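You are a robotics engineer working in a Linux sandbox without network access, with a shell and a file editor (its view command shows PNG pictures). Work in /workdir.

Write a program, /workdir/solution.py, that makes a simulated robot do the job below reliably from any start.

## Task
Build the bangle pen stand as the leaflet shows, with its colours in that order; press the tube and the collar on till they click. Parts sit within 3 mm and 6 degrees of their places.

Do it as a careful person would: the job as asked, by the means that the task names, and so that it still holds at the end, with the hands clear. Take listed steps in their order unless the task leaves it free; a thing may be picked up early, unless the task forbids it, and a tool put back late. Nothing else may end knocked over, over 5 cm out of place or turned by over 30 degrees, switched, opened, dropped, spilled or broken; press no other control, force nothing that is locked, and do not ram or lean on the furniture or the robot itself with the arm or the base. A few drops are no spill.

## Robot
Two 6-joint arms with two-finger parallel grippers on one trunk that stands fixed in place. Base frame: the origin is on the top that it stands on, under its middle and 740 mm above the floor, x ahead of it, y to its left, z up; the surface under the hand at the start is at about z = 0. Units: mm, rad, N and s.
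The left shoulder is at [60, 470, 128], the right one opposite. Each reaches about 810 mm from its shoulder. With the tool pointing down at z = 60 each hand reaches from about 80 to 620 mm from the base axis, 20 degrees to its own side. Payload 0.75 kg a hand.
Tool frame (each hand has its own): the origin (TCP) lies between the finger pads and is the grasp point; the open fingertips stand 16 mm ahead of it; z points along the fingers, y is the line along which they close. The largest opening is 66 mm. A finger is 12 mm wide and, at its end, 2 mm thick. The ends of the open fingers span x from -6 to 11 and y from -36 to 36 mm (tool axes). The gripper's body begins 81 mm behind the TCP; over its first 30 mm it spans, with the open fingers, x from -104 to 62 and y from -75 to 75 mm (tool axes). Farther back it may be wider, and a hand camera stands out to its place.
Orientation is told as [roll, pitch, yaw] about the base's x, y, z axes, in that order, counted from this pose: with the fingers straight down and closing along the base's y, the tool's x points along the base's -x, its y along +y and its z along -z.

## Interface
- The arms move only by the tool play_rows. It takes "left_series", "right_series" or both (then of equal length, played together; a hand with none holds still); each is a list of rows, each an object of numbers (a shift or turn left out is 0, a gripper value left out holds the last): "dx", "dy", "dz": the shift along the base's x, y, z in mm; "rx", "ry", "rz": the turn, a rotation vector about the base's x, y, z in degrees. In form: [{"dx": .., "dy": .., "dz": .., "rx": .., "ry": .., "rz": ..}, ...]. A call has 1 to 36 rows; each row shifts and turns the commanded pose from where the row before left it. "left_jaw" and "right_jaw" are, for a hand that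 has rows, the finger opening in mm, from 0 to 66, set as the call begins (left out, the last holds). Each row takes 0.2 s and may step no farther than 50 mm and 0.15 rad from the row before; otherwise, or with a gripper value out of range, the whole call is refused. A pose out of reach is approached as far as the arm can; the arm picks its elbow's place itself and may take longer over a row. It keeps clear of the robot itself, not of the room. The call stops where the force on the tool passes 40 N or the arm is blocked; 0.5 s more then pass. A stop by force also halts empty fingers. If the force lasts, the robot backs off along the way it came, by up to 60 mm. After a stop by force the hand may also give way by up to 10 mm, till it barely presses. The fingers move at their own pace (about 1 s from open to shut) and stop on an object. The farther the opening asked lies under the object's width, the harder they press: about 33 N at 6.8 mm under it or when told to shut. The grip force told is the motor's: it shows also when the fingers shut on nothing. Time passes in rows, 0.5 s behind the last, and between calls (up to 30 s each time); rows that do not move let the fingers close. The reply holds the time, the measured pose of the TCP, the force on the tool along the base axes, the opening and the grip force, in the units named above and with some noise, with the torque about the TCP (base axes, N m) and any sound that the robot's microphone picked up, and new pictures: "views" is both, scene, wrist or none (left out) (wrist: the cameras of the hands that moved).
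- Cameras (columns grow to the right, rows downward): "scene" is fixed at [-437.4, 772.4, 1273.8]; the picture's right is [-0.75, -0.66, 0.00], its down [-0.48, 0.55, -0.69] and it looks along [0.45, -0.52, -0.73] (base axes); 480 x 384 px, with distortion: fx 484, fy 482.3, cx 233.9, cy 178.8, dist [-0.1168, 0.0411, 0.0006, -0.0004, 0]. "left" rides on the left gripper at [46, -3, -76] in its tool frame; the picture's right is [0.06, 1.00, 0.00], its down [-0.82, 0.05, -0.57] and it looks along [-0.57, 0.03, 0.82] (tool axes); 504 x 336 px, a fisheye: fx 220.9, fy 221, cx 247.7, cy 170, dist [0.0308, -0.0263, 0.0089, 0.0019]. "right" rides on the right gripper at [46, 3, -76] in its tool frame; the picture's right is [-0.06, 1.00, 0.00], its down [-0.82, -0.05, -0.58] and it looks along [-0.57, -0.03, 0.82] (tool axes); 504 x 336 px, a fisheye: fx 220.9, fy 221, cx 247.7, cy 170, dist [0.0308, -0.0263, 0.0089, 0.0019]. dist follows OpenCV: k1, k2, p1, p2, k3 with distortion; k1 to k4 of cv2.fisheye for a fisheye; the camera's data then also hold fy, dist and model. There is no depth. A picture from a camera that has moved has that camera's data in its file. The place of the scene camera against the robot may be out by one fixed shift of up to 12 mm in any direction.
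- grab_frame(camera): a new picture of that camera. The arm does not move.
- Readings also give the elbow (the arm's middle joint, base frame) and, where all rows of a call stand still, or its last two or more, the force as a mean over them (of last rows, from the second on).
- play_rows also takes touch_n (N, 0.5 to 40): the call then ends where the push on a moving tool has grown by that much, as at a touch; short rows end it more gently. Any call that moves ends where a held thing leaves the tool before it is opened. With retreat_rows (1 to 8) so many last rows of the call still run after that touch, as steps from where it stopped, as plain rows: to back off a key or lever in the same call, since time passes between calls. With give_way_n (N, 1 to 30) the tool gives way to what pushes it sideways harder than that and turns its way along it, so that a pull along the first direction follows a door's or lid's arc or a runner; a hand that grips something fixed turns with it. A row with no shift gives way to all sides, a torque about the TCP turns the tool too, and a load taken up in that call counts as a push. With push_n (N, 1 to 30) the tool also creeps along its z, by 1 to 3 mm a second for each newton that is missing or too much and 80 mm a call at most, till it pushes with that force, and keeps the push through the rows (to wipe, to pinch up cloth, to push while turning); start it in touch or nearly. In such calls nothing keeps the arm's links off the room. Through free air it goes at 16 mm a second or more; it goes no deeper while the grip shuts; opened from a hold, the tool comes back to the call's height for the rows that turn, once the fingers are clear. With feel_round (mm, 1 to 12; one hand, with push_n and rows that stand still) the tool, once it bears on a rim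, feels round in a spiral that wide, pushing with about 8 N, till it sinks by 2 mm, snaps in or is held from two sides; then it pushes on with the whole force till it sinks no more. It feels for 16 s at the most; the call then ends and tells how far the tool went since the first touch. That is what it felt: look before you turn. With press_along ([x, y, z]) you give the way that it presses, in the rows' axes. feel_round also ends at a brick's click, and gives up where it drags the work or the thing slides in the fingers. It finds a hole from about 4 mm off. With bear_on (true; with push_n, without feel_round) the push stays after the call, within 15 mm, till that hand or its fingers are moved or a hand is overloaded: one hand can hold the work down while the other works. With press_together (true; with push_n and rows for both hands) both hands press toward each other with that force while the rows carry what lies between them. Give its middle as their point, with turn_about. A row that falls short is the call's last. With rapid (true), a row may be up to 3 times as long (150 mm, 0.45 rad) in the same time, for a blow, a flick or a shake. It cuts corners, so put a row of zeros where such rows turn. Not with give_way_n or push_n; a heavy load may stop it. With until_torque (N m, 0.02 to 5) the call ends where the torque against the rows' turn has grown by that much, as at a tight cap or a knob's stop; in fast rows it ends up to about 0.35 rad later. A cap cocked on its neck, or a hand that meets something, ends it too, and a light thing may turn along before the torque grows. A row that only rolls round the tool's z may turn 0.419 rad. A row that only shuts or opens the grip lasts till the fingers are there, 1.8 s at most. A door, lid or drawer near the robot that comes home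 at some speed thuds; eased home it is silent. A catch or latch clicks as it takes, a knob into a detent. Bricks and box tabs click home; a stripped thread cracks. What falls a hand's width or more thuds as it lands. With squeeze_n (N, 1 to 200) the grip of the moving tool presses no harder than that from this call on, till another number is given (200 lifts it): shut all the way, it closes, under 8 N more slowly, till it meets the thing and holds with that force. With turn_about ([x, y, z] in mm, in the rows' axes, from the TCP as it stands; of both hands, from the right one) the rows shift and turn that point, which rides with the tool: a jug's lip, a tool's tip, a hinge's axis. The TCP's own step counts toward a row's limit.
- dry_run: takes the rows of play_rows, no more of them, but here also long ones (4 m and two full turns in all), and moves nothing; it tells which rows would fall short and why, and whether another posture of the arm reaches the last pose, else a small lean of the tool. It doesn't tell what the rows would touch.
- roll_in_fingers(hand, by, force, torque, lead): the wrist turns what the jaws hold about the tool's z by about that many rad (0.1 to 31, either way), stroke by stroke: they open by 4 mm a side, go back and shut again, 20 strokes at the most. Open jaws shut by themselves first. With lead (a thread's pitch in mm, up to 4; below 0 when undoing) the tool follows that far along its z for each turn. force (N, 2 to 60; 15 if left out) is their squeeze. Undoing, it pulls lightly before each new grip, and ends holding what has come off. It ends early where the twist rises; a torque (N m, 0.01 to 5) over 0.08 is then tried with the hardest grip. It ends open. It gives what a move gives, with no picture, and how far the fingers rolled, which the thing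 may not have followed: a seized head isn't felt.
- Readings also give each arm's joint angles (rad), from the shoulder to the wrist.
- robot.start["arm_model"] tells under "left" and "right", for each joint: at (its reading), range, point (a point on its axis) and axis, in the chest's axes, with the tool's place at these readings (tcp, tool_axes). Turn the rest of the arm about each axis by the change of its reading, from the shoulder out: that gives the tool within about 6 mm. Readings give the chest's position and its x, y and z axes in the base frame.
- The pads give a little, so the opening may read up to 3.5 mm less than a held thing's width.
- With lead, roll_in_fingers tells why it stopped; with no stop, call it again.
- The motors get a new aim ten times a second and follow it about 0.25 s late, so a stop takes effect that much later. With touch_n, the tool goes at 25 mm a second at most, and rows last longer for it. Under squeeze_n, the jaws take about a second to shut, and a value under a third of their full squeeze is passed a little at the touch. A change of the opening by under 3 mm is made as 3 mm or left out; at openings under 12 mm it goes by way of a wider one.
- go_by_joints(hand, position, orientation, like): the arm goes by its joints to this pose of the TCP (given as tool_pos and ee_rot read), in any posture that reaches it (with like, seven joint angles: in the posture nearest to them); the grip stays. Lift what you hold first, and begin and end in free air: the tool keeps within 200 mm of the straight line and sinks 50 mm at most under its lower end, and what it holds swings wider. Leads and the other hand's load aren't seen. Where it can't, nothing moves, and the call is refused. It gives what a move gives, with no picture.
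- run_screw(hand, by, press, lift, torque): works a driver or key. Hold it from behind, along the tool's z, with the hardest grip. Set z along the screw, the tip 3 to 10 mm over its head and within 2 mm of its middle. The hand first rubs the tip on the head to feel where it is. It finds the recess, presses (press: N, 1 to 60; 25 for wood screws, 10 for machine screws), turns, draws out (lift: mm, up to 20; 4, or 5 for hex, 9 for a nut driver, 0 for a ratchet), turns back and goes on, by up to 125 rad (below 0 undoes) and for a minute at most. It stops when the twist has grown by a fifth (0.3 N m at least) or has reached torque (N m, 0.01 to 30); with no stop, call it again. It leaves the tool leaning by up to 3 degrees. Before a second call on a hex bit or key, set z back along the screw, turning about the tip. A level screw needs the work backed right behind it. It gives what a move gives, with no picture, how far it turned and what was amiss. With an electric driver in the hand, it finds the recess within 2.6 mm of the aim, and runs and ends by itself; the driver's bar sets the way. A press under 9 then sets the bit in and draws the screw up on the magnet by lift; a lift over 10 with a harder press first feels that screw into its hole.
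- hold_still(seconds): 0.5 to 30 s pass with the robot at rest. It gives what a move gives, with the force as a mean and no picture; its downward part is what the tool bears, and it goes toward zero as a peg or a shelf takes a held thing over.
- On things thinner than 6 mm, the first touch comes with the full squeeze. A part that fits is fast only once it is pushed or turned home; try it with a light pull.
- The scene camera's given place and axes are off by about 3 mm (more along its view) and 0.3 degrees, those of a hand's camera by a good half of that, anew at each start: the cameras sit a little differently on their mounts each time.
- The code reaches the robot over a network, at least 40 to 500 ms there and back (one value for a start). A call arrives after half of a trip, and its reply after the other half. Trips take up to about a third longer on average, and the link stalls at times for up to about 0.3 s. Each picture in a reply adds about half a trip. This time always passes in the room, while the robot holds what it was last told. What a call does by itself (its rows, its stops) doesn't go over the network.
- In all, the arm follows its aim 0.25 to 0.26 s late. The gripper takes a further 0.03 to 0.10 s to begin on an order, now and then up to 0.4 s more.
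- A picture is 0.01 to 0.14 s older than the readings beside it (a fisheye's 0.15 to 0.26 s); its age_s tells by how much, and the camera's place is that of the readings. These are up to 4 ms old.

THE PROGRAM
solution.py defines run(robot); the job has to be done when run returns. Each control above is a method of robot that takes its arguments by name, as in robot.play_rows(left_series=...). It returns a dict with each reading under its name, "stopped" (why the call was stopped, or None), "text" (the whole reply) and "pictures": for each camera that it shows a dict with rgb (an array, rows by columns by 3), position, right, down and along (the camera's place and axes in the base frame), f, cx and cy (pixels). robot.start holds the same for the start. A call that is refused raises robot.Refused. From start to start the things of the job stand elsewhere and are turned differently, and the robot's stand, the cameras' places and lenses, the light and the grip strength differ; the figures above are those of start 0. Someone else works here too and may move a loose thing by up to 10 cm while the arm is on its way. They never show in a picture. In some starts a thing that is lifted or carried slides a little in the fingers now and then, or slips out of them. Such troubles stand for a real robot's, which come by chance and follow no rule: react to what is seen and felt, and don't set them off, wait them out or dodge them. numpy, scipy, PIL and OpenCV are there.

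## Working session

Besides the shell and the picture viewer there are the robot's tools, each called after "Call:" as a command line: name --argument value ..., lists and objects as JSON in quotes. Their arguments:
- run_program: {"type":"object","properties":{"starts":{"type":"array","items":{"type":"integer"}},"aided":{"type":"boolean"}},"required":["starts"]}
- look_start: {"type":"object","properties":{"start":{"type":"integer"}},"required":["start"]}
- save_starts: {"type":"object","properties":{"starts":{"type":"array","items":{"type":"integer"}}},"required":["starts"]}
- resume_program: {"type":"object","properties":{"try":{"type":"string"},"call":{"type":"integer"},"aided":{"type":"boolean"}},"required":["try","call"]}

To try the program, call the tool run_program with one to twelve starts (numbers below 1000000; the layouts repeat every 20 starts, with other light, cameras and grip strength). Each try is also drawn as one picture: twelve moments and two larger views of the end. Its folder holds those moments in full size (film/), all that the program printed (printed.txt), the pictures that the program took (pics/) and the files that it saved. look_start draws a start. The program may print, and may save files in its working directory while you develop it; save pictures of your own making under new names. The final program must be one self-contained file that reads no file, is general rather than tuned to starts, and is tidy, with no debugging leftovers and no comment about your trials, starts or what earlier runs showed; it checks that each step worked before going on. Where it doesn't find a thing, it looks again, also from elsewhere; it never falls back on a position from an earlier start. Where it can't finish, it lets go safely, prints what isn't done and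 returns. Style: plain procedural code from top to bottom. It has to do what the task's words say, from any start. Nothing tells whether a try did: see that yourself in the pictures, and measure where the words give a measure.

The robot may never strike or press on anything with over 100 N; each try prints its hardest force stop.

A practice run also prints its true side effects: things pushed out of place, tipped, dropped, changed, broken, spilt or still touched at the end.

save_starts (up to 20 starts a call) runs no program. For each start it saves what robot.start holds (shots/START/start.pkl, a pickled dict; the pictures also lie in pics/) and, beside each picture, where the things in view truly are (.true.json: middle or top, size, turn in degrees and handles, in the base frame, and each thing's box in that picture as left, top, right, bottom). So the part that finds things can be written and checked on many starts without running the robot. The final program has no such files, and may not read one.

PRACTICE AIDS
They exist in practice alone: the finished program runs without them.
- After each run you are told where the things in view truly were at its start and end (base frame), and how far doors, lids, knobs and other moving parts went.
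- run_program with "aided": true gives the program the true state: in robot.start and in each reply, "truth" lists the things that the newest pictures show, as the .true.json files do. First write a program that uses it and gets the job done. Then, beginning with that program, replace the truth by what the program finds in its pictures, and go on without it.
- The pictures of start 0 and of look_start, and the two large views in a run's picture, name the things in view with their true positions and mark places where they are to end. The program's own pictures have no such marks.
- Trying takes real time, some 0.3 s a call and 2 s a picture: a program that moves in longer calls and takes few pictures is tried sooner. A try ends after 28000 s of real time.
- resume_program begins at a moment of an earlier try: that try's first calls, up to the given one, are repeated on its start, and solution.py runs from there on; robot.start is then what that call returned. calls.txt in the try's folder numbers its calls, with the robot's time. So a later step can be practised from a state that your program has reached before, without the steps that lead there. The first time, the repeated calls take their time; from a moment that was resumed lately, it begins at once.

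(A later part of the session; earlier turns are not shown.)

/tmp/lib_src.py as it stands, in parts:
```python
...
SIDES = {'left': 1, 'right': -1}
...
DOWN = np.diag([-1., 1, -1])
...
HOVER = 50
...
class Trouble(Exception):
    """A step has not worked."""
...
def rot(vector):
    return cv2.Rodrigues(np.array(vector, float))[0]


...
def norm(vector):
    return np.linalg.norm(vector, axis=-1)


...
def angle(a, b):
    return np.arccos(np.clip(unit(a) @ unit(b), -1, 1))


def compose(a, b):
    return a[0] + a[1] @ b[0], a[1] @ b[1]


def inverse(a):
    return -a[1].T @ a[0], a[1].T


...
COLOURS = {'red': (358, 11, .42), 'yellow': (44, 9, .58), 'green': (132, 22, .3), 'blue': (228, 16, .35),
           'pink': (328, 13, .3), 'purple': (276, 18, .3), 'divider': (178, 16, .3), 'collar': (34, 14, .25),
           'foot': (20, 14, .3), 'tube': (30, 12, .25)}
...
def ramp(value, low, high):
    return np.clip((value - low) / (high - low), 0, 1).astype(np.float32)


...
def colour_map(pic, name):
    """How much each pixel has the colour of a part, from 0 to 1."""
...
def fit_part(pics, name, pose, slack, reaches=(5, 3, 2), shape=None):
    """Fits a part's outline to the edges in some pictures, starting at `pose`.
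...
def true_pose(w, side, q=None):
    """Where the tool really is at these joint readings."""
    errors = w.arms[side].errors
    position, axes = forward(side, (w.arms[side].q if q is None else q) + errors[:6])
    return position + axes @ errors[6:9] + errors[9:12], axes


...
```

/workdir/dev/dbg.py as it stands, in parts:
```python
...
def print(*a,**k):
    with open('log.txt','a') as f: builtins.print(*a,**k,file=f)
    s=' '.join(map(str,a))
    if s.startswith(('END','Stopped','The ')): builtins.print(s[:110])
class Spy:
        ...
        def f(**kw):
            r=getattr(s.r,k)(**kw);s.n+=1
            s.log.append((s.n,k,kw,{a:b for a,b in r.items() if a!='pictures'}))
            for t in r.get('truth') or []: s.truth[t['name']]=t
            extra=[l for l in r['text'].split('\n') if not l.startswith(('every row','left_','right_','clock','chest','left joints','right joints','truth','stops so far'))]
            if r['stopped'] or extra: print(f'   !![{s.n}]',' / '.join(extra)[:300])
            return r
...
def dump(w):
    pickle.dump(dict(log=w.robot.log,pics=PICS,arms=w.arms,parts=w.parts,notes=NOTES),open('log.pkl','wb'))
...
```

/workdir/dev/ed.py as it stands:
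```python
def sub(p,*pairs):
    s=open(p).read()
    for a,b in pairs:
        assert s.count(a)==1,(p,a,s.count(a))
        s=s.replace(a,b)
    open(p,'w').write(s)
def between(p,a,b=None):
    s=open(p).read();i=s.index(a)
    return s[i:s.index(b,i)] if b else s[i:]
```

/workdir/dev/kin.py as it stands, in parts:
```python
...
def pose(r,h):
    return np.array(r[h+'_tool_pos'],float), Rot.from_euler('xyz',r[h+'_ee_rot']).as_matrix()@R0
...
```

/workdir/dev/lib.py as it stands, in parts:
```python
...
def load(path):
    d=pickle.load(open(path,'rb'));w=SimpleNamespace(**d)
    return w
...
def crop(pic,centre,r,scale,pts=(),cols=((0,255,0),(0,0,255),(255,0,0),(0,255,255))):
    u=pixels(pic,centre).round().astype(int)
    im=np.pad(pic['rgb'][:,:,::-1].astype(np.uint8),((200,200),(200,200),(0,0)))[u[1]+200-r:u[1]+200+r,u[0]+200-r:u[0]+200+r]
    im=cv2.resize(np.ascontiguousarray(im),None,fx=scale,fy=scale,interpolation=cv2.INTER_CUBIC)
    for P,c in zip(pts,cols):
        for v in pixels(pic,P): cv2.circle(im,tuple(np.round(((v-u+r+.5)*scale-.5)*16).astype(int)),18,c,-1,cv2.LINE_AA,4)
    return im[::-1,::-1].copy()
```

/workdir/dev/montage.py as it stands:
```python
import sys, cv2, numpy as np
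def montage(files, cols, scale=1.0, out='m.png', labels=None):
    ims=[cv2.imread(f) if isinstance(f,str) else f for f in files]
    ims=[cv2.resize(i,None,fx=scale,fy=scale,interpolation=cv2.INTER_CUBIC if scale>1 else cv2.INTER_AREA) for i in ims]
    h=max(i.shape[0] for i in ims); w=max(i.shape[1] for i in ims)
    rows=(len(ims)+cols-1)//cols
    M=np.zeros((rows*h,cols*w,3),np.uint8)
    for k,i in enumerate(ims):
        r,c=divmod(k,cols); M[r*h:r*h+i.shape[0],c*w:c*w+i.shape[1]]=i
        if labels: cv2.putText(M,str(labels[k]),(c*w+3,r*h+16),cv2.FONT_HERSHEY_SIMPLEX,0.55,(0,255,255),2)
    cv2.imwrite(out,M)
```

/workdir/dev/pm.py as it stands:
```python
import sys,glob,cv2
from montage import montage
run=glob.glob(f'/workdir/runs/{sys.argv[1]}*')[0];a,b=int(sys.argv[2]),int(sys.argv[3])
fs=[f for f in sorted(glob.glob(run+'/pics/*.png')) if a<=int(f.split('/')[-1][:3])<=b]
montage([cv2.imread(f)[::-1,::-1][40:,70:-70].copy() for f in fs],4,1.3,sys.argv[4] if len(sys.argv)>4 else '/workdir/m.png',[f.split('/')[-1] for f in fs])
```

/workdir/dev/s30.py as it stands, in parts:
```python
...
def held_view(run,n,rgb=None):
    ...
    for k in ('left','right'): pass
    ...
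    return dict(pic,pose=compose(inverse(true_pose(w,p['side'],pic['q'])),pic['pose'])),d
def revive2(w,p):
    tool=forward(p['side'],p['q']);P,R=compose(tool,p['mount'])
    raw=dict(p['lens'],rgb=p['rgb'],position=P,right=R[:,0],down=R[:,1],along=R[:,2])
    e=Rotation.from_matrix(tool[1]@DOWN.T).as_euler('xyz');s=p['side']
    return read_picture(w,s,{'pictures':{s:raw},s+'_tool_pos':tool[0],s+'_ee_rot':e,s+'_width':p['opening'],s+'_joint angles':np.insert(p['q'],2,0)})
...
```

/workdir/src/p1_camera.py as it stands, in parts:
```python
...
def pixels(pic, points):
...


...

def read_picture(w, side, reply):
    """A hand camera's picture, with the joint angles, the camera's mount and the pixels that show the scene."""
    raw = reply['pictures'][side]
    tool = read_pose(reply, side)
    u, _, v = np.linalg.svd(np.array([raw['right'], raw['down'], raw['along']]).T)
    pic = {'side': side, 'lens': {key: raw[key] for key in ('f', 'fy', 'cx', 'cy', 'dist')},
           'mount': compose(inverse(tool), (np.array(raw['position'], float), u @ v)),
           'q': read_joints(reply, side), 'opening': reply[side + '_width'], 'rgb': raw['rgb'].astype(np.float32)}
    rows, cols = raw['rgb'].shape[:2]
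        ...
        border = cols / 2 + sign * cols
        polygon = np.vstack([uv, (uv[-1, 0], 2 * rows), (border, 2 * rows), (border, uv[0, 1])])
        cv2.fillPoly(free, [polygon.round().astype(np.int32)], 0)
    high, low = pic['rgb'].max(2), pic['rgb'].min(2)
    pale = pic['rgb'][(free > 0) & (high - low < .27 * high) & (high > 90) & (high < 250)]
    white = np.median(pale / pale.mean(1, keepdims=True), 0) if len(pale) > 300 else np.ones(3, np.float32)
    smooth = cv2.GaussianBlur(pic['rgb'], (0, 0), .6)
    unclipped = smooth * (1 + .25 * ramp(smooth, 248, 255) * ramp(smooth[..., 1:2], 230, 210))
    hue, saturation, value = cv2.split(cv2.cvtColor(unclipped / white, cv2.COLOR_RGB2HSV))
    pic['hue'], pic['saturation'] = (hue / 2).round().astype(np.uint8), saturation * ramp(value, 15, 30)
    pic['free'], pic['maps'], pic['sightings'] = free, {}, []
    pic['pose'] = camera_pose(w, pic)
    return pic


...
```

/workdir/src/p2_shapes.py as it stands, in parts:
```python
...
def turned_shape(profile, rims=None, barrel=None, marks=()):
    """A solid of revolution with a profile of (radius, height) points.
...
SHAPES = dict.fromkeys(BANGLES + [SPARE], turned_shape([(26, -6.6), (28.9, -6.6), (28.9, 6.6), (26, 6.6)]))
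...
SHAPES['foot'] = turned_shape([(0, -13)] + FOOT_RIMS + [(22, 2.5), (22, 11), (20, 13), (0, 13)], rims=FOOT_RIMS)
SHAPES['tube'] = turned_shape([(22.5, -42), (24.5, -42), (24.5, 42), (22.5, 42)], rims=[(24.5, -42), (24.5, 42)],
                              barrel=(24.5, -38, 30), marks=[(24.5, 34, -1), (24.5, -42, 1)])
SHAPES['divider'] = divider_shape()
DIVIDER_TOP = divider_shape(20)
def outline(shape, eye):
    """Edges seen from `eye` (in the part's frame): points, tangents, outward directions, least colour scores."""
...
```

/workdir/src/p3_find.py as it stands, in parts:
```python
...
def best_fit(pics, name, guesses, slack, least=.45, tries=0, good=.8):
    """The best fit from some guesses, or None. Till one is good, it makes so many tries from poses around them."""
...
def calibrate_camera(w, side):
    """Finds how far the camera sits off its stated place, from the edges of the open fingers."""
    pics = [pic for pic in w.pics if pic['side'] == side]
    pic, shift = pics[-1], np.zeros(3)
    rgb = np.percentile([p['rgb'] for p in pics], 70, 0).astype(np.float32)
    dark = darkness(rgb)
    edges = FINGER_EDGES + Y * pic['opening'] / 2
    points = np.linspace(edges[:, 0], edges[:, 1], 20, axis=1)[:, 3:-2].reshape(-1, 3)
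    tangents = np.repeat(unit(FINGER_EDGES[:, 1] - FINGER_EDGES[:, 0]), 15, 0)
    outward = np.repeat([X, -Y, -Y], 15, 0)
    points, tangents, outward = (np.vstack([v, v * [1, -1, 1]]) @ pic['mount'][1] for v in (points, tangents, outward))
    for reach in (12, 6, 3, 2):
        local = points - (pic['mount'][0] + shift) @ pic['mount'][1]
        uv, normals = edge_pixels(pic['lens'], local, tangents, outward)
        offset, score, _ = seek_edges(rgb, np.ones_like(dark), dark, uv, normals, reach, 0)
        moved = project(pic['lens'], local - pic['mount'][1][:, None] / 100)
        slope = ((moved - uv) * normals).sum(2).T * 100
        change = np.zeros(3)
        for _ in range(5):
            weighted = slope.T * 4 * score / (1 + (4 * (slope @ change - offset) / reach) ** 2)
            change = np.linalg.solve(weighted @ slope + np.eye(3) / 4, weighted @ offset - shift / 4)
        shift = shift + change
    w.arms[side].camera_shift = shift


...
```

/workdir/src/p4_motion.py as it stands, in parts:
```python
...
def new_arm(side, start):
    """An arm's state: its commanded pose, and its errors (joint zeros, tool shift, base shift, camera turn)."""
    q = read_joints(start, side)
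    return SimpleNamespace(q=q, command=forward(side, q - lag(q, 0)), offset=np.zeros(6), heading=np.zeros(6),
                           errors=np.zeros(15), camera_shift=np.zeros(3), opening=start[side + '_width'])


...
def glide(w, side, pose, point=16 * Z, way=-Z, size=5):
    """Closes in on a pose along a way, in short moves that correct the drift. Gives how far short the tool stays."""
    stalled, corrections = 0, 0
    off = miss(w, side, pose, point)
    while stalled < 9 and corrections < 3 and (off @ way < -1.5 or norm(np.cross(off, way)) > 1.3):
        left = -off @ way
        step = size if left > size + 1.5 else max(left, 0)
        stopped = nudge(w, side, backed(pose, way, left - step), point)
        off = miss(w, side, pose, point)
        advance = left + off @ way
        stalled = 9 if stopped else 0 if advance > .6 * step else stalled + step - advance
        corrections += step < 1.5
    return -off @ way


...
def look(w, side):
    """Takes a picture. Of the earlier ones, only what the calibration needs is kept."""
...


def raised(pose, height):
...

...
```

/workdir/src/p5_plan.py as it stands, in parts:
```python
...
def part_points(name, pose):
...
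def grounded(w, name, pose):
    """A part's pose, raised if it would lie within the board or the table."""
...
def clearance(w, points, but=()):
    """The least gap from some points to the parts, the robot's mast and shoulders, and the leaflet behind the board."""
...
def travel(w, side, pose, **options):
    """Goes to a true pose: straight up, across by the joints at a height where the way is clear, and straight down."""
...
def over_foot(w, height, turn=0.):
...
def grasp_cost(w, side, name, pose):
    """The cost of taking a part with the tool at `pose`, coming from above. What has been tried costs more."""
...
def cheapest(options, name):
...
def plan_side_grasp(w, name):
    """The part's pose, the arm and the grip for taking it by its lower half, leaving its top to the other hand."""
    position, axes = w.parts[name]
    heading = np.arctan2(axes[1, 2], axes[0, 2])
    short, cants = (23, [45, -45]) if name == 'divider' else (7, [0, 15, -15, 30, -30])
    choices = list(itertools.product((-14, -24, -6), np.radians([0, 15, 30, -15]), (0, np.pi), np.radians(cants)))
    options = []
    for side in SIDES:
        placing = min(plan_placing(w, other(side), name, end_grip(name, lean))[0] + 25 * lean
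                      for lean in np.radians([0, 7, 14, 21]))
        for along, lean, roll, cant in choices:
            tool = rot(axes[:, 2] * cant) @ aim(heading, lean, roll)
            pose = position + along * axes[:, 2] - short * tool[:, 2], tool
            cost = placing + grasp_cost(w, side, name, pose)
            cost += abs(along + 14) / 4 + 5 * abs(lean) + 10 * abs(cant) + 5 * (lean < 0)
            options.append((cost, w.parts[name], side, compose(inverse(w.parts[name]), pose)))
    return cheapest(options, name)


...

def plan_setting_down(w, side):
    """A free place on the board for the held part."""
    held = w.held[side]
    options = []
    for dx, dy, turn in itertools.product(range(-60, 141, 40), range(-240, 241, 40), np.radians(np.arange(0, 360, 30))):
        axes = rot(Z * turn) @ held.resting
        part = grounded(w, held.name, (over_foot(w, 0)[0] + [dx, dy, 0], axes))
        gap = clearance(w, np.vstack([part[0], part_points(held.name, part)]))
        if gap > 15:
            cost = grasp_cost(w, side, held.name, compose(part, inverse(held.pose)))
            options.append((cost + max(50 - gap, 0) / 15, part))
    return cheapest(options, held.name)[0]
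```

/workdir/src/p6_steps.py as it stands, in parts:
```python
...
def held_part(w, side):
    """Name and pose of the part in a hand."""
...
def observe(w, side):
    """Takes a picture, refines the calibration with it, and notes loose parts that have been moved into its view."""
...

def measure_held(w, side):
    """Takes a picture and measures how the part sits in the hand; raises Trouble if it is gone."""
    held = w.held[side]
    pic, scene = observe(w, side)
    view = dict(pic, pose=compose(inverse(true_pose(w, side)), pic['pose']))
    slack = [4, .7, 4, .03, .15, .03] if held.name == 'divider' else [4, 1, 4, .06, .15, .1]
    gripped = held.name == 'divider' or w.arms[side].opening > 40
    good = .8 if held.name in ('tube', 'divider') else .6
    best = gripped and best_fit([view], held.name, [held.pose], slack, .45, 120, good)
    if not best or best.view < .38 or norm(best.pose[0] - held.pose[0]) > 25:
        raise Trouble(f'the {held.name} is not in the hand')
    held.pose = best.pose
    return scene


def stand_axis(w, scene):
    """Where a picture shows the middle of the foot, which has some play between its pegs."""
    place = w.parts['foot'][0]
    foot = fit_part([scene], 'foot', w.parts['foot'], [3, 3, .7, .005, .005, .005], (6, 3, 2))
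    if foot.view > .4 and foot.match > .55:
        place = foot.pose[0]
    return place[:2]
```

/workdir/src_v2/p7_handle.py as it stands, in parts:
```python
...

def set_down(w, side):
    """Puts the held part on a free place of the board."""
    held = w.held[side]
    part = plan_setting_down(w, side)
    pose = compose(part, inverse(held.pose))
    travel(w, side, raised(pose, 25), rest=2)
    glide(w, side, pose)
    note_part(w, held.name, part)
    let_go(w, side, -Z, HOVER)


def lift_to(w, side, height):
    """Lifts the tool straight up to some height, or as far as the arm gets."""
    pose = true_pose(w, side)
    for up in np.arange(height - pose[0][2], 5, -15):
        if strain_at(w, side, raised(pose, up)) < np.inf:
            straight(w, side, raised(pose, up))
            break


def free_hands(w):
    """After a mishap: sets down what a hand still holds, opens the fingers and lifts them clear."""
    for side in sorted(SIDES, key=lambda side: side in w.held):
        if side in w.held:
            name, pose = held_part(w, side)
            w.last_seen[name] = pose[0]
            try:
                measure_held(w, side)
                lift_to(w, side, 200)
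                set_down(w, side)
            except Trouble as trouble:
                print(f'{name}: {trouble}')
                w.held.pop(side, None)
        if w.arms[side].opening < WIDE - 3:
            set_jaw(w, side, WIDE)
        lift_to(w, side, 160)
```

View /workdir/m.png

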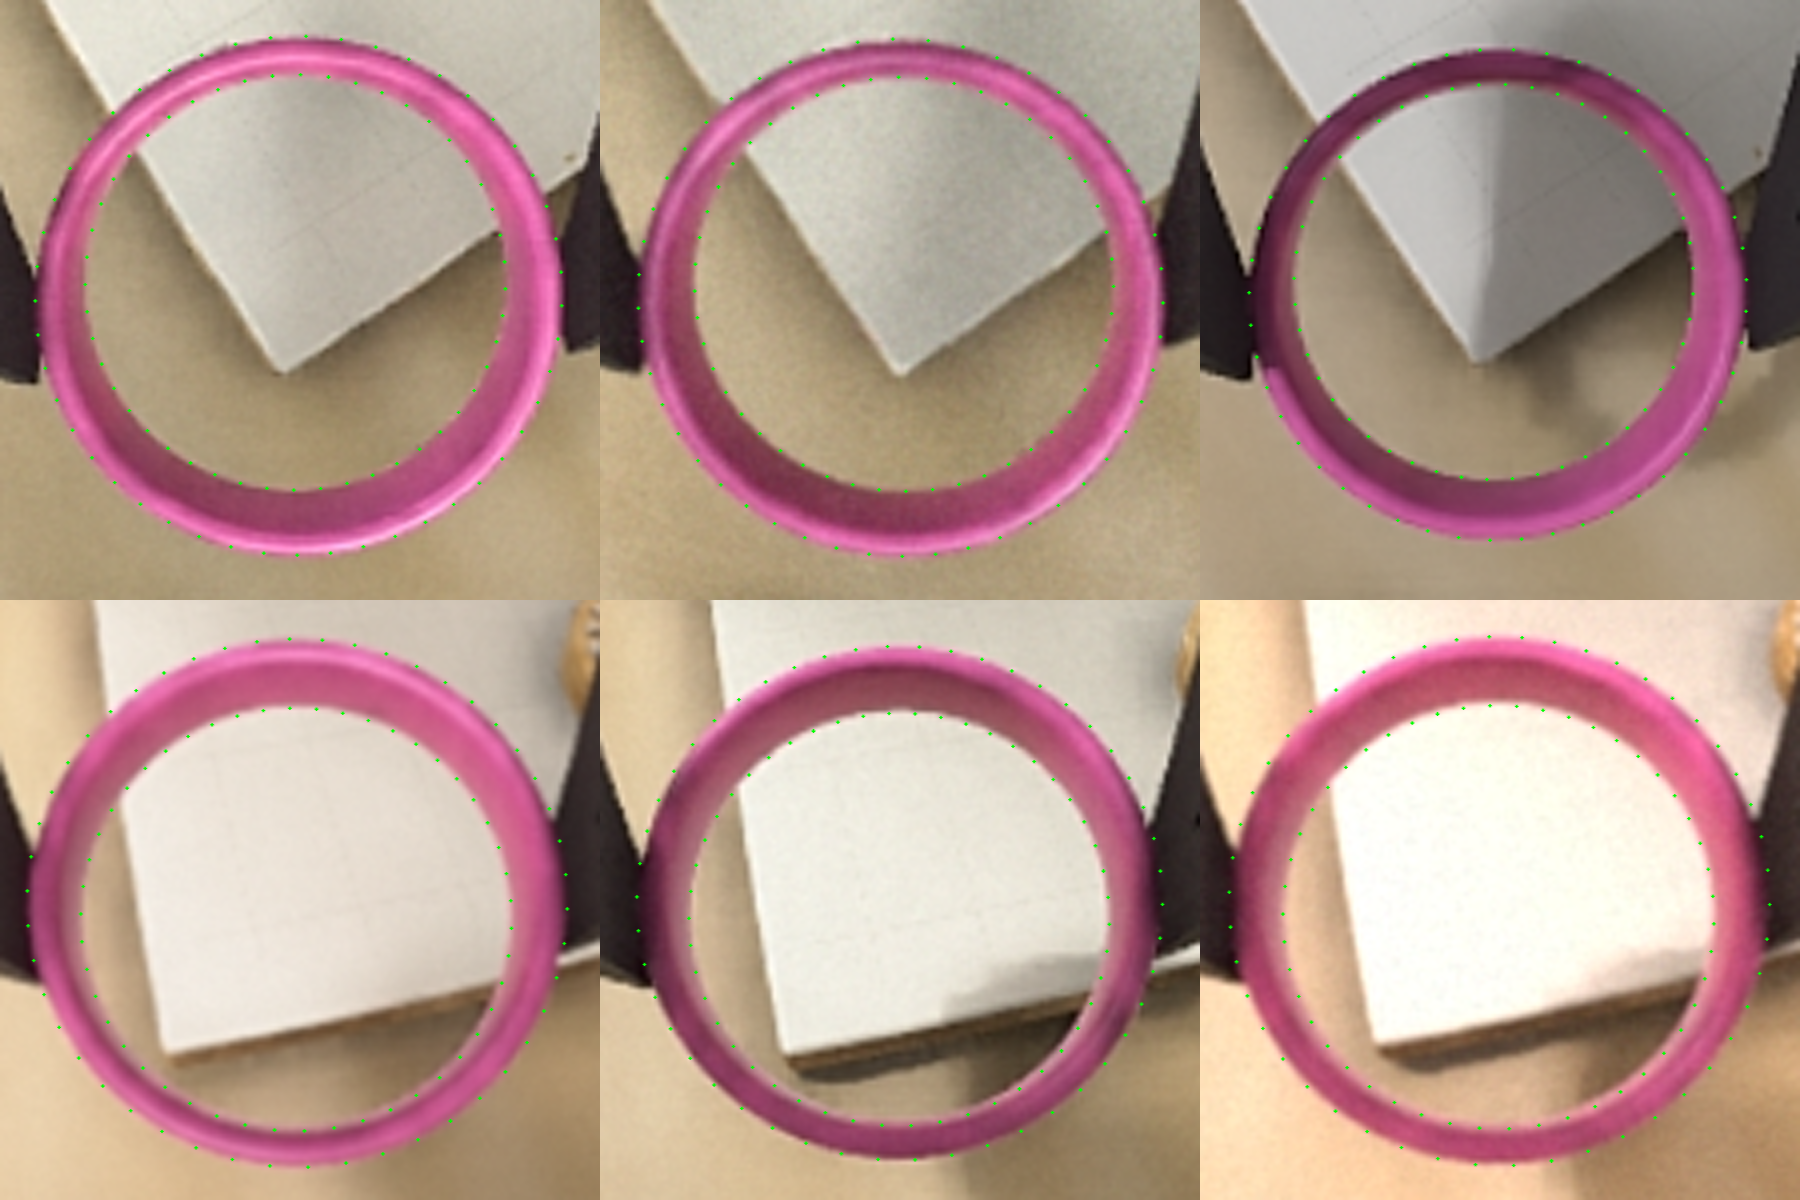

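```bash
cd /workdir/dev; cat > s36.py <<'EOF'
from s30 import *
def white_of(pic):
    high, low = pic['rgb'].max(2), pic['rgb'].min(2)
    pale = pic['rgb'][(pic['free'] > 0) & (high - low < .27 * high) & (high > 90) & (high < 250)]
    return np.median(pale / pale.mean(1, keepdims=True), 0),len(pale)
ims=[]
for rgb in (None,'/workdir/runs/035_start215/pics/293_right.png'):
    v,d=held_view('039_start215',233,rgb)
    h=cv2.cvtColor(v['rgb'],cv2.COLOR_RGB2HSV);m=(h[...,0]>290)&(h[...,0]<355)&(h[...,1]>.3)&(v['free']>0)
    print(white_of(v),'raw hue',np.percentile(h[...,0][m],[10,50,90]),'balanced',np.percentile(v['hue'][m]*2.,[10,50,90]),colour_map(v,'pink')[m].mean())
w=SimpleNamespace(arms=d['arms'])
for p in d['pics']:
    if p['side']=='right': print(p.get('n'),*white_of(revive2(w,p)),end=' | ')
EOF
python3 s36.py
```

```text
(array([1.1 , 1.01, 0.89], dtype=float32), 58730) raw hue [324.34 330.53 342.41] balanced [304. 310. 322.] 0.35578787
(array([1.11, 1.01, 0.88], dtype=float32), 62014) raw hue [323.88 331.43 344.21] balanced [302. 310. 322.] 0.30877843
None [1.01 1.   0.98] 67893 | None [0.99 1.   1.01] 65404 | None [1.02 1.01 0.98] 65356 | None [1.02 1.01 0.97] 50740 | None [1.05 1.01 0.95] 63462 | None [1.02 1.01 0.97] 66783 | None [1.01 1.   0.99] 74454 | None [1.01 1.   0.98] 67736 | 37 [1.02 1.   0.97] 62105 | 39 [1.03 1.   0.97] 60085 | 49 [1.02 1.   0.98] 57486 | 52 [1.02 1.01 0.97] 56165 | 55 [1.02 1.01 0.97] 57734 | 63 [1.02 1.01 0.97] 57332 | 70 [1.02 1.01 0.97] 65956 | 72 [1.02 1.01 0.98] 65570 | 86 [1.01 1.   0.98] 70982 | 88 [1.01 1.   0.98] 70552 | 94 [1.01 1.   0.98] 68379 | 96 [1.02 1.01 0.97] 61571 | 99 [1.02 1.01 0.97] 59215 | 105 [1.02 1.01 0.97] 57655 | 118 [1.02 1.01 0.97] 67502 | 121 [1.03 1.01 0.97] 81194 | 123 [1.03 1.01 0.97] 78540 |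 130 [1.03 1.01 0.96] 77010 | 132 [1.02 1.01 0.97] 61186 | 135 [1.02 1.01 0.97] 59367 | 141 [1.02 1.01 0.97] 58403 | 156 [1.02 1.01 0.97] 67419 | 159 [1.02 1.01 0.98] 68157 | 161 [1.02 1.01 0.98] 67052 | 168 [1.02 1.01 0.98] 66083 | 170 [1.02 1.01 0.97] 62079 | 173 [1.02 1.01 0.97] 61198 | 179 [1.02 1.01 0.97] 60079 | 189 [1.02 1.01 0.97] 69801 | 192 [1.04 1.01 0.95] 53739 | 194 [1.04 1.01 0.95] 51431 | 201 [1.04 1.01 0.95] 63749 | 203 [1.02 1.01 0.97] 63541 | 206 [1.02 1.01 0.97] 63346 | 212 [1.02 1.01 0.97] 62322 | 222 [1.02 1.01 0.97] 68540 | 225 [1.1  1.01 0.88] 57375 | 227 [1.11 1.01 0.88] 57901 | 233 [1.1  1.01 0.89] 58730 | 235 [1.02 1.01 0.97] 68989 | 238 [1.02 1.01 0.97] 69234 | 244 [1.02 1.01 0.97] 69518 | 254 [1.02 1.01 0.97] 67416 | 257 [1.01 1.   0.98] 67303 | 259 [1.01 1.01 0.98] 68330 | 267 [1.01 1.01 0.98] 57785 | 269 [1.02 1.   0.98] 62123 | 272 [1.02 1.   0.98] 61442 | 278 [1.02 1.01 0.98] 61039 | 291 [1.02 1.01 0.97] 69064 | 294 [1.02 1.01 0.98] 64932 | 296 [1.02 1.01 0.98] 64976 | 305 [1.02 1.01 0.98] 63551 | 307 [1.02 1.01 0.97] 64555 | 312 [1.02 1.01 0.97] 63764 | 317 [1.02 1.01 0.97] 63394 | 327 [1.02 1.01 0.97] 68304 | 329 [1.02 1.01 0.97] 70148 | 
```

```bash
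cd /workdir/dev; rm /tmp/held_rings.pkl; cat > s37.py <<'EOF'
from s30 import *
def white_of(pic):
    high, low = pic['rgb'].max(2), pic['rgb'].min(2)
    pale = pic['rgb'][(pic['free'] > 0) & (high - low < .27 * high) & (high > 90) & (high < 250)]
    return np.median(pale / pale.mean(1, keepdims=True), 0) if len(pale)>300 else np.ones(3,np.float32)
def rebalance(pic,white):
    smooth = cv2.GaussianBlur(pic['rgb'], (0, 0), .6)
    unclipped = smooth * (1 + .25 * ramp(smooth, 248, 255) * ramp(smooth[..., 1:2], 230, 210))
    hue, saturation, value = cv2.split(cv2.cvtColor((unclipped / white).astype(np.float32), cv2.COLOR_RGB2HSV))
    return dict(pic,hue=(hue / 2).round().astype(np.uint8),saturation=saturation * ramp(value, 15, 30),maps={})
R=[]
for run in sorted(glob.glob('/workdir/runs/02[789]_*')+glob.glob('/workdir/runs/03[39]_*')):
    d=pickle.load(open(run+'/log.pkl','rb'));w=SimpleNamespace(arms=d['arms'])
    sw={s:np.array([white_of(revive2(w,p)) for p in d['pics'][:16] if p['side']==s]) for s in SIDES}
    cam={s:np.median(sw[s],0) for s in SIDES};by={p.get('n'):p for p in d['pics']};dev=[]
    for x in d['notes']:
        if x[1] not in by: continue
        p=by[x[1]];pic=revive2(w,p);wh=white_of(pic);c=cam[p['side']]
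        v=dict(pic,pose=compose(inverse(true_pose(w,p['side'],pic['q'])),pic['pose']))
        dv=(wh[0]-wh[2])-(c[0]-c[2]);dev.append(dv)
        R.append((run[-12:],x[1],x[3],dv,*[fit_part([rebalance(v,u)],x[3],x[4],[4,1,4,.06,.15,.1],(3,2)).match for u in(wh,c,(wh+c)/2)]))
    print(run[-12:],cam['left'],cam['right'],'survey sd %.3f'%np.std(sw['left'][:,0]-sw['left'][:,2]),'dev',np.percentile(dev,[0,50,100]),flush=True)
pickle.dump(R,open('/tmp/R.pkl','wb'))
for n in COLOURS:
    M=np.array([r[4:] for r in R if r[2]==n])
    if len(M): print(n,len(M),M.mean(0),np.percentile(M,3,0),M.min(0))
for r in sorted(R,key=lambda r:r[5]-r[4])[:6]+sorted(R,key=lambda r:r[5]-r[4])[-6:]: print(r[:3],np.array(r[3:]))
EOF
python3 s37.py
```

```text
027_start122 [1.02 1.02 0.96] [1.05 1.02 0.93] survey sd 0.036 dev [-0.05 -0.    0.04]
027_start123 [1.04 1.03 0.93] [1.02 1.03 0.95] survey sd 0.023 dev [-0.02  0.02  0.09]
027_start124 [1.03 1.01 0.97] [1.09 0.99 0.92] survey sd 0.017 dev [-0.    0.02  0.05]
027_start125 [1.09 1.02 0.89] [1.1  1.01 0.89] survey sd 0.022 dev [-0.06 -0.    0.06]
027_start126 [1.02 1.02 0.95] [1.05 1.02 0.94] survey sd 0.019 dev [-0.04 -0.    0.04]
027_start127 [1.03 1.02 0.96] [1.02 1.01 0.96] survey sd 0.066 dev [-0.03  0.    0.13]
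028_start127 [1.03 1.02 0.96] [1.02 1.01 0.96] survey sd 0.068 dev [-0.03  0.    0.14]
028_start128 [1.12 1.02 0.86] [1.1  1.02 0.88] survey sd 0.024 dev [-0.07  0.01  0.04]
028_start129 [1.05 1.02 0.94] [1.07 1.01 0.92] survey sd 0.024 dev [-0.04  0.01  0.05]
028_start130 [1.08 1.01 0.91] [1.05 1.02 0.93] survey sd 0.018 dev [-0.02  0.01  0.02]
028_start131 [1.1  1.02 0.88] [1.08 1.02 0.9 ] survey sd 0.015 dev [-0.01  0.01  0.03]
028_start132 [1.11 1.02 0.87] [1.06 1.03 0.91] survey sd 0.016 dev [-0.02  0.01  0.02]
029_start140 [1.04 1.   0.95] [1.06 1.   0.94] survey sd 0.015 dev [-0.01  0.    0.02]
029_start141 [1.02 1.02 0.96] [1.01 1.03 0.96] survey sd 0.014 dev [-0.04  0.01  0.18]
029_start142 [1.07 1.   0.93] [1.04 1.01 0.95] survey sd 0.016 dev [-0.02  0.    0.03]
029_start143 [1.11 1.   0.89] [1.05 1.02 0.93] survey sd 0.019 dev [-0.02  0.03  0.06]
029_start144 [0.99 1.03 0.98] [1.04 1.01 0.95] survey sd 0.055 dev [-0.02  0.    0.07]
029_start155 [1.01 1.02 0.97] [1.03 1.02 0.95] survey sd 0.071 dev [-0.02  0.01  0.03]
033_start160 [1.04 1.01 0.95] [1.03 1.01 0.96] survey sd 0.016 dev [-0.04 -0.    0.09]
033_start161 [1.02 1.02 0.96] [1.08 1.01 0.91] survey sd 0.018 dev [-0.01  0.01  0.04]
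033_start162 [1.13 1.01 0.87] [1.09 1.   0.9 ] survey sd 0.017 dev [-0.05  0.01  0.04]
033_start163 [1.04 1.03 0.94] [1.03 1.03 0.94] survey sd 0.021 dev [-0.02  0.01  0.05]
033_start164 [1.04 1.01 0.96] [1.05 1.   0.95] survey sd 0.017 dev [-0.01  0.01  0.03]
033_start165 [1.15 0.99 0.86] [1.05 1.02 0.92] survey sd 0.017 dev [-0.1   0.01  0.02]
39_start1015 [1.06 1.01 0.94] [1.02 1.02 0.95] survey sd 0.013 dev [-0.03  0.01  0.02]
039_start213 [1.02 1.03 0.96] [1.07 1.02 0.91] survey sd 0.027 dev [-0.02 -0.    0.03]
039_start215 [0.99 1.02 0.99] [1.01 1.01 0.98] survey sd 0.106 dev [-0.01  0.01  0.18]
039_start217 [1.07 1.01 0.92] [1.07 1.01 0.91] survey sd 0.017 dev [-0.01  0.01  0.02]
red 112 [0.77 0.77 0.77] [0.53 0.52 0.53] [0.46 0.47 0.46]
yellow 115 [0.7  0.71 0.71] [0.46 0.48 0.46] [0.38 0.38 0.35]
green 114 [0.7 0.7 0.7] [0.51 0.5  0.51] [0.49 0.49 0.48]
blue 112 [0.75 0.74 0.74] [0.52 0.52 0.52] [0.51 0.51 0.51]
pink 112 [0.76 0.76 0.77] [0.5  0.54 0.53] [0.43 0.47 0.45]
divider 112 [0.88 0.89 0.89] [0.71 0.73 0.71] [0.58 0.59 0.57]
collar 112 [0.78 0.78 0.78] [0.6 0.6 0.6] [0.59 0.58 0.59]
tube 168 [0.9  0.89 0.9 ] [0.71 0.7  0.71] [0.59 0.59 0.59]
('027_start123', 232, 'pink') [0.09 0.74 0.61 0.72]
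('029_start144', 246, 'pink') [0.05 0.82 0.74 0.78]
('033_start162', 232, 'pink') [0.04 0.85 0.78 0.83]
('027_start124', 253, 'pink') [0.03 0.81 0.74 0.77]
('029_start144', 251, 'pink') [0.03 0.91 0.85 0.86]
('027_start122', 133, 'yellow') [0.02 0.76 0.7  0.71]
('027_start127', 130, 'yellow') [0.03 0.58 0.64 0.61]
('027_start125', 239, 'pink') [0.03 0.55 0.63 0.57]
('027_start127', 235, 'pink') [0.13 0.67 0.88 0.9 ]
('029_start141', 258, 'pink') [0.18 0.49 0.71 0.74]
('039_start215', 233, 'pink') [0.18 0.63 0.88 0.95]
('028_start127', 248, 'pink') [0.14 0.61 0.88 0.87]
```

```bash
cd /workdir/dev; cat > s38.py <<'EOF'
from lib import *
for run in sorted(glob.glob('/workdir/runs/02[789]_*')+glob.glob('/workdir/runs/03[39]_*')+sum([glob.glob(f'/workdir/runs/{a}*') for a in sys.argv[1:]],[])):
    d=pickle.load(open(run+'/log.pkl','rb'));by={p.get('n'):p for p in d['pics']};last=None;out=[]
    for x in d['notes']:
        side=by[x[1]]['side'] if x[1] in by else None
        if last and last[0]==(x[3],side):
            a=np.degrees(angle(x[4][1][:,2],last[1][1][:,2]));s=norm(x[4][0]-last[1][0])
            if a>7 or s>3: out.append(f'{x[3]}@{x[1]} {s:.0f}mm {a:.0f}deg')
        last=((x[3],side),x[4])
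    if out: print(run[-12:],out)
EOF
python3 s38.py; python3 - <<'EOF'
import pickle,numpy as np
d=pickle.load(open('/workdir/runs/039_start217/log.pkl','rb'))
for n,k,kw,rep in d['log']:
    if 28<=n<=35 or 54<=n<=58:
        t=[t for t in rep.get('truth') or [] if 'tube' in t['name']]
        print(n,{a:(len(b) if isinstance(b,list) else b) for a,b in kw.items()},rep['right_tool_pos'],rep['right_width'],rep['right_grip_force'],rep['right_wrist_force'],t and (t[0]['centre'],t[0]['tilt'],t[0]['foot_top_z']))
EOF
```

```text
027_start122 ['red@106 4mm 8deg', 'yellow@143 4mm 4deg', 'blue@215 3mm 6deg']
027_start123 ['divider@268 5mm 0deg', 'divider@278 4mm 1deg']
027_start124 ['yellow@141 1mm 7deg', 'pink@264 3mm 8deg']
027_start125 ['yellow@127 3mm 2deg', 'yellow@135 6mm 4deg', 'blue@202 3mm 4deg', 'blue@211 7mm 10deg', 'divider@270 3mm 1deg']
027_start126 ['yellow@137 4mm 6deg', 'divider@263 4mm 0deg', 'divider@272 3mm 1deg']
027_start127 ['divider@269 4mm 3deg']
028_start127 ['divider@284 5mm 4deg']
028_start128 ['yellow@145 5mm 4deg']
028_start129 ['red@101 7mm 7deg', 'green@169 4mm 3deg']
028_start131 ['blue@210 4mm 5deg']
028_start132 ['yellow@143 4mm 6deg', 'divider@273 3mm 1deg']
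029_start140 ['blue@218 6mm 7deg']
029_start141 ['red@102 3mm 8deg', 'blue@213 6mm 6deg']
029_start142 ['tube@53 4mm 2deg', 'yellow@144 9mm 5deg']
029_start144 ['yellow@142 2mm 25deg', 'yellow@144 2mm 25deg']
029_start155 ['pink@247 1mm 9deg']
033_start160 ['yellow@150 3mm 3deg', 'blue@219 5mm 5deg']
033_start162 ['tube@32 4mm 1deg', 'divider@279 6mm 1deg']
033_start165 ['red@89 4mm 6deg']
039_start213 ['tube@32 3mm 1deg', 'divider@270 4mm 1deg']
039_start215 ['pink@244 2mm 10deg']
039_start217 ['red@137 8mm 6deg', 'yellow@175 7mm 5deg', 'blue@240 3mm 1deg', 'divider@307 4mm 0deg']
28 {'views': 'none', 'right_series': 3} [424.3, 13.9, 50.1] 66.0 0.0 [-3.2, -5.0, 0.1] ([434.0, 18.0, 37.0], 90, [12.0, 61.0])
29 {'views': 'none', 'right_series': 3} [421.5, 10.4, 38.9] 66.0 0.1 [10.4, 14.7, -1.0] ([434.0, 18.0, 37.0], 90, [12.0, 61.0])
30 {'views': 'none', 'right_series': 5} [422.3, 12.4, 42.1] 66.0 0.1 [-7.8, -10.9, -0.8] ([434.0, 18.0, 37.0], 90, [12.0, 61.0])
31 {'views': 'none', 'squeeze_n': 8, 'right_jaw': 0.0, 'right_series': 6} [422.3, 12.8, 42.3] 47.7 6.6 [-3.1, -2.3, 2.1] ([435.0, 17.0, 37.0], 90, [11.0, 62.0])
32 {'views': 'none', 'right_series': 7} [423.0, 14.3, 92.5] 47.7 6.5 [0.8, 1.5, -4.9] ([433.0, 18.0, 74.0], 111, [33.0, 114.0])
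33 {'views': 'wrist', 'right_series': 1} [423.0, 14.4, 92.9] 47.7 6.1 [0.2, 1.9, -5.2] ([433.0, 18.0, 74.0], 111, [34.0, 115.0])
34 {'views': 'wrist', 'right_series': 1} [423.1, 14.7, 95.3] 47.7 5.8 [1.9, 3.1, -3.6] ([433.0, 19.0, 76.0], 111, [36.0, 117.0])
35 {'views': 'none', 'right_jaw': 66.0, 'right_series': 3} [422.9, 15.2, 97.3] 65.7 0.1 [-0.7, -0.9, -3.4] ([420.0, 14.0, 36.0], 90, [8.0, 65.0])
54 {'views': 'none', 'right_series': 3} [408.8, 8.3, 48.5] 65.7 0.1 [-0.2, 0.3, 3.1] ([420.0, 14.0, 36.0], 90, [7.0, 65.0])
55 {'views': 'none', 'right_series': 2} [408.9, 8.7, 44.2] 65.7 0.0 [0.7, 1.2, 3.1] ([420.0, 14.0, 36.0], 90, [7.0, 65.0])
56 {'views': 'none', 'squeeze_n': 8, 'right_jaw': 0.0, 'right_series': 6} [408.5, 8.4, 43.0] 47.1 6.9 [-2.6, -3.5, 3.8] ([421.0, 13.0, 36.0], 90, [7.0, 65.0])
57 {'views': 'none', 'right_series': 8} [409.3, 11.4, 97.0] 47.1 6.6 [1.5, 1.7, -4.1] ([422.0, 17.0, 90.0], 90, [61.0, 119.0])
58 {'views': 'wrist', 'right_series': 1} [409.4, 11.5, 97.5] 47.1 7.0 [1.0, 1.5, -4.9] ([422.0, 17.0, 91.0], 90, [61.0, 120.0])
```

```bash
cd /workdir/dev; ls ../runs/039_start217/pics/*.png | xargs -n1 basename | sed -n 18,28p | tr '\n' ' '; python3 pm.py 039_start217 32 48
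```

```text
032_right.png 034_right.png 048_right.png 049_right.png 055_right.png 059_left.png 061_left.png 065_right.png 069_right.png 071_right.png 079_right.png 
```

View /workdir/m.png

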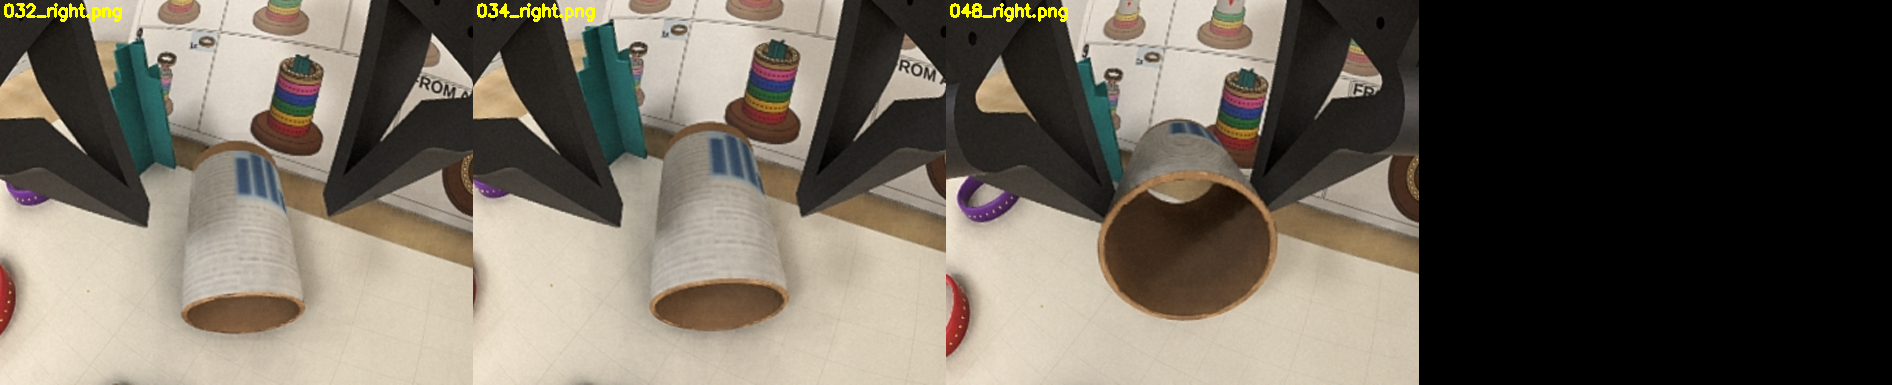

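```bash
cd /workdir; cat > /tmp/e.py <<'EOF'
import sys; sys.path.insert(0,'dev')
from ed import sub,between
# white balance
sub('src/p1_camera.py',
("""    high, low = pic['rgb'].max(2), pic['rgb'].min(2)
    pale = pic['rgb'][(free > 0) & (high - low < .27 * high) & (high > 90) & (high < 250)]
    white = np.median(pale / pale.mean(1, keepdims=True), 0) if len(pale) > 300 else np.ones(3, np.float32)
""","""    pic['white'] = white_of(pic['rgb'][free > 0], w.arms[side].white)
"""),
("cv2.cvtColor(unclipped / white,","cv2.cvtColor(unclipped / pic['white'],"),
("def read_picture(w,",'''def white_of(colours, usual):
    """The tint of a picture's pale pixels. Pale wood would mislead it, so it stays near the camera's usual tint."""
    high, low = colours.max(1), colours.min(1)
    pale = colours[(high - low < .27 * high) & (high > 90) & (high < 250)]
    white = np.median(pale / pale.mean(1, keepdims=True), 0) if len(pale) > 300 else np.ones(3, np.float32)
    return white if usual is None else np.clip(white, usual - .025, usual + .025)


def read_picture(w,'''))
sub('src/p3_find.py',
('''"""Finds how far the camera sits off its stated place, from the edges of the open fingers."""''',
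 '''"""Finds the camera's usual tint and, from the edges of the open fingers, how far it sits off its place."""'''),
("""    pic, shift = pics[-1], np.zeros(3)
""","""    w.arms[side].white = np.median([pic['white'] for pic in pics], 0)
    pic, shift = pics[-1], np.zeros(3)
"""))
sub('src/p4_motion.py',("camera_shift=np.zeros(3), opening=","camera_shift=np.zeros(3), white=None, opening="),
("        advance = left + off @ way\n","        advance = max(left + off @ way, 0)\n"))
# the bore
sub('src/p2_shapes.py',
("""SHAPES['tube'] = turned_shape([(22.5, -42), (24.5, -42), (24.5, 42), (22.5, 42)], rims=[(24.5, -42), (24.5, 42)],
                              barrel=(24.5, -38, 30), marks=[(24.5, 34, -1), (24.5, -42, 1)])
""","""TUBE_RIMS = [(24.5, -42), (24.5, 42), (22.5, 42)]
SHAPES['tube'] = turned_shape([(22.5, -42)] + TUBE_RIMS, rims=TUBE_RIMS, barrel=(24.5, -38, 30),
                              marks=[(24.5, 34, -1), (24.5, -42, 1)])
"""))
sub('src/p6_steps.py',(between('src/p6_steps.py','def measure_held','def stand_axis'),'''def feels_part(w, side):
    """Whether a round part keeps the fingers apart. The divider is too thin to be felt."""
    return w.arms[side].opening > 40


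def fit_held(w, side, pic):
    """Measures how the part sits in the hand, where it may have slid or swung. Tells whether the picture shows it."""
    held, tool = w.held[side], true_pose(w, side)
    view = dict(pic, pose=compose(inverse(tool), pic['pose']))
    slack = [4, .7, 4, .03, .15, .03] if held.name == 'divider' else [4, 1, 4, .06, .15, .1]
    good = .8 if held.name in ('tube', 'divider') else .6
    pad, down = 10 * Z, -tool[1][2] * [1, 0, 1]
    from_pad = held.pose[0] - pad, held.pose[1]
    shifted = [compose((pad + slide * down, rot(Y * turn)), from_pad)
               for slide in (0, 5, 10) for turn in np.radians(range(-80, 81, 8))]
    for guesses, least in (([held.pose], .45), (shifted, .6)):
        fit = best_fit([view], held.name, guesses, slack, least, 120, good)
        if fit and fit.view > .38 and norm((fit.pose[0] - pad) @ fit.pose[1] - from_pad[0] @ from_pad[1]) < 25:
            held.pose = fit.pose
            return True
    return False


def measure_held(w, side):
    """Takes a picture and measures the held part; raises Trouble if that is gone or can't be made out."""
    name = w.held[side].name
    pic, scene = observe(w, side)
    if name != 'divider' and not feels_part(w, side):
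        raise Trouble(f'the {name} has left the hand')
    if not fit_held(w, side, pic):
        raise Trouble(f'the {name} is not to be seen in the hand')
    return scene


'''))
sub('src/p5_plan.py',
("else (7, [0, 15, -15, 30, -30])","else (4, [0, 15, -15, 30, -30])"),
(between('src/p5_plan.py','def plan_setting_down'),'''def plan_setting_down(w, side):
    """A free place on the board for the held part: as it should rest or, failing that, as it hangs in the fingers."""
    held = w.held[side]
    places = list(itertools.product(range(-60, 141, 40), range(-240, 241, 40), np.radians(range(0, 360, 30))))
    options = []
    for resting, penalty in ((held.resting, 0), (DOWN @ held.pose[1], 40)):
        for dx, dy, turn in places:
            part = grounded(w, held.name, (over_foot(w, 0)[0] + [dx, dy, 0], rot(Z * turn) @ resting))
            gap = clearance(w, np.vstack([part[0], part_points(held.name, part)]))
            if gap > 15:
                cost = grasp_cost(w, side, held.name, compose(part, inverse(held.pose)))
                options.append((cost + max(50 - gap, 0) / 15 + penalty, part))
        if any(cost < 40 for cost, _ in options):
            break
    return cheapest(options, held.name)[0]
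'''))
s=between('src/p7_handle.py','def set_down','def lift_to');t=between('src/p7_handle.py','def lift_to','def free_hands')
sub('src/p7_handle.py',(s+t,t+s.replace("    travel(w, side, raised(pose, 25), rest=2)\n","    lift_to(w, side, 200)\n    travel(w, side, raised(pose, HOVER), rest=2)\n")),
("""            try:
                measure_held(w, side)
                lift_to(w, side, 200)
                set_down(w, side)
            except Trouble as trouble:
                print(f'{name}: {trouble}')
                w.held.pop(side, None)
""","""            try:
                if fit_held(w, side, look(w, side)) and name == 'divider' or feels_part(w, side):
                    set_down(w, side)
            except Trouble as trouble:
                print(f'{name}: {trouble}')
            w.held.pop(side, None)
"""))
EOF
python3 /tmp/e.py; awk 'length > 120 {print FILENAME":"FNR": "$0}' src/*.py; cd dev; sed -i "s/^def revive2(w,p):/def revive2(w,p):\n    if not hasattr(w.arms[p['side']],'white'): w.arms[p['side']].white=None/" s30.py
cat > s39.py <<'EOF'
from s30 import *
import copy
def setup(run,n,rgb=None):
    d=pickle.load(open(f'/workdir/runs/{run}/log.pkl','rb'));w=SimpleNamespace(arms=d['arms'],held={})
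    for s in SIDES:
        w.arms[s].white=None;w.arms[s].white=np.median([revive2(w,p)['white'] for p in d['pics'][:16] if p['side']==s],0)
    p=dict([p for p in d['pics'] if p.get('n')==n][0])
    if rgb: p['rgb']=cv2.imread(rgb)[:,:,::-1]
    pic=revive2(w,p);w.arms[p['side']].q=pic['q']
    return w,pic,d
if __name__=='__main__':
  ims=[]
  for run,n,m,name,rgb in (('039_start217',33,58,'tube',None),('039_start217',33,58,'tube','/workdir/runs/035_start217/pics/044_right.png'),('039_start215',233,233,'pink','/workdir/runs/035_start215/pics/293_right.png')):
    w,pic,d=setup(run,n,rgb);pose=[x for x in d['notes'] if x[1]==m][0][4]
    w.held['right']=SimpleNamespace(name=name,pose=pose)
    t=time.time();ok=fit_held(w,'right',pic);P=w.held['right'].pose
    W=held_part(w,'right')[1];f=fit_part([pic],name,W,[1,1,1,.01,.01,.01])
    print(ok,pose[0],P[0],P[1][:,2]*57.3,'world',W[0],np.degrees(angle(W[1][:,2],Z)),f.match,f.view,time.time()-t)
    ims.append(crop(pic,W[0],90,3,[outline(SHAPES[name],compose(inverse(W),pic['pose'])[0])[0]@W[1].T+W[0]]))
  montage(ims,3,1,'/workdir/m.png')
EOF
python3 s39.py
```

```text
False [-13.77  -0.66  10.13] [-13.77  -0.66  10.13] [-55.65   0.54  13.65] world [436.27  18.82  86.3 ] 87.59918142116912 0.21676300439007587 0.8640776699029126 4.577890157699585
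True [-13.77  -0.66  10.13] [-2.83 -0.73 25.62] [-21.27  -0.08  53.21] world [430.78  15.93  68.38] 142.03063187733176 0.9731709458796393 0.845360824742268 4.465686798095703
True [-1.7  -0.36 17.47] [-0.54 -0.74 15.56] [ 27.82   2.21 -50.04] world [ 153.88 -335.24   69.48] 10.597865245546677 0.9454149910343933 0.8762886597938144 0.018706321716308594
```

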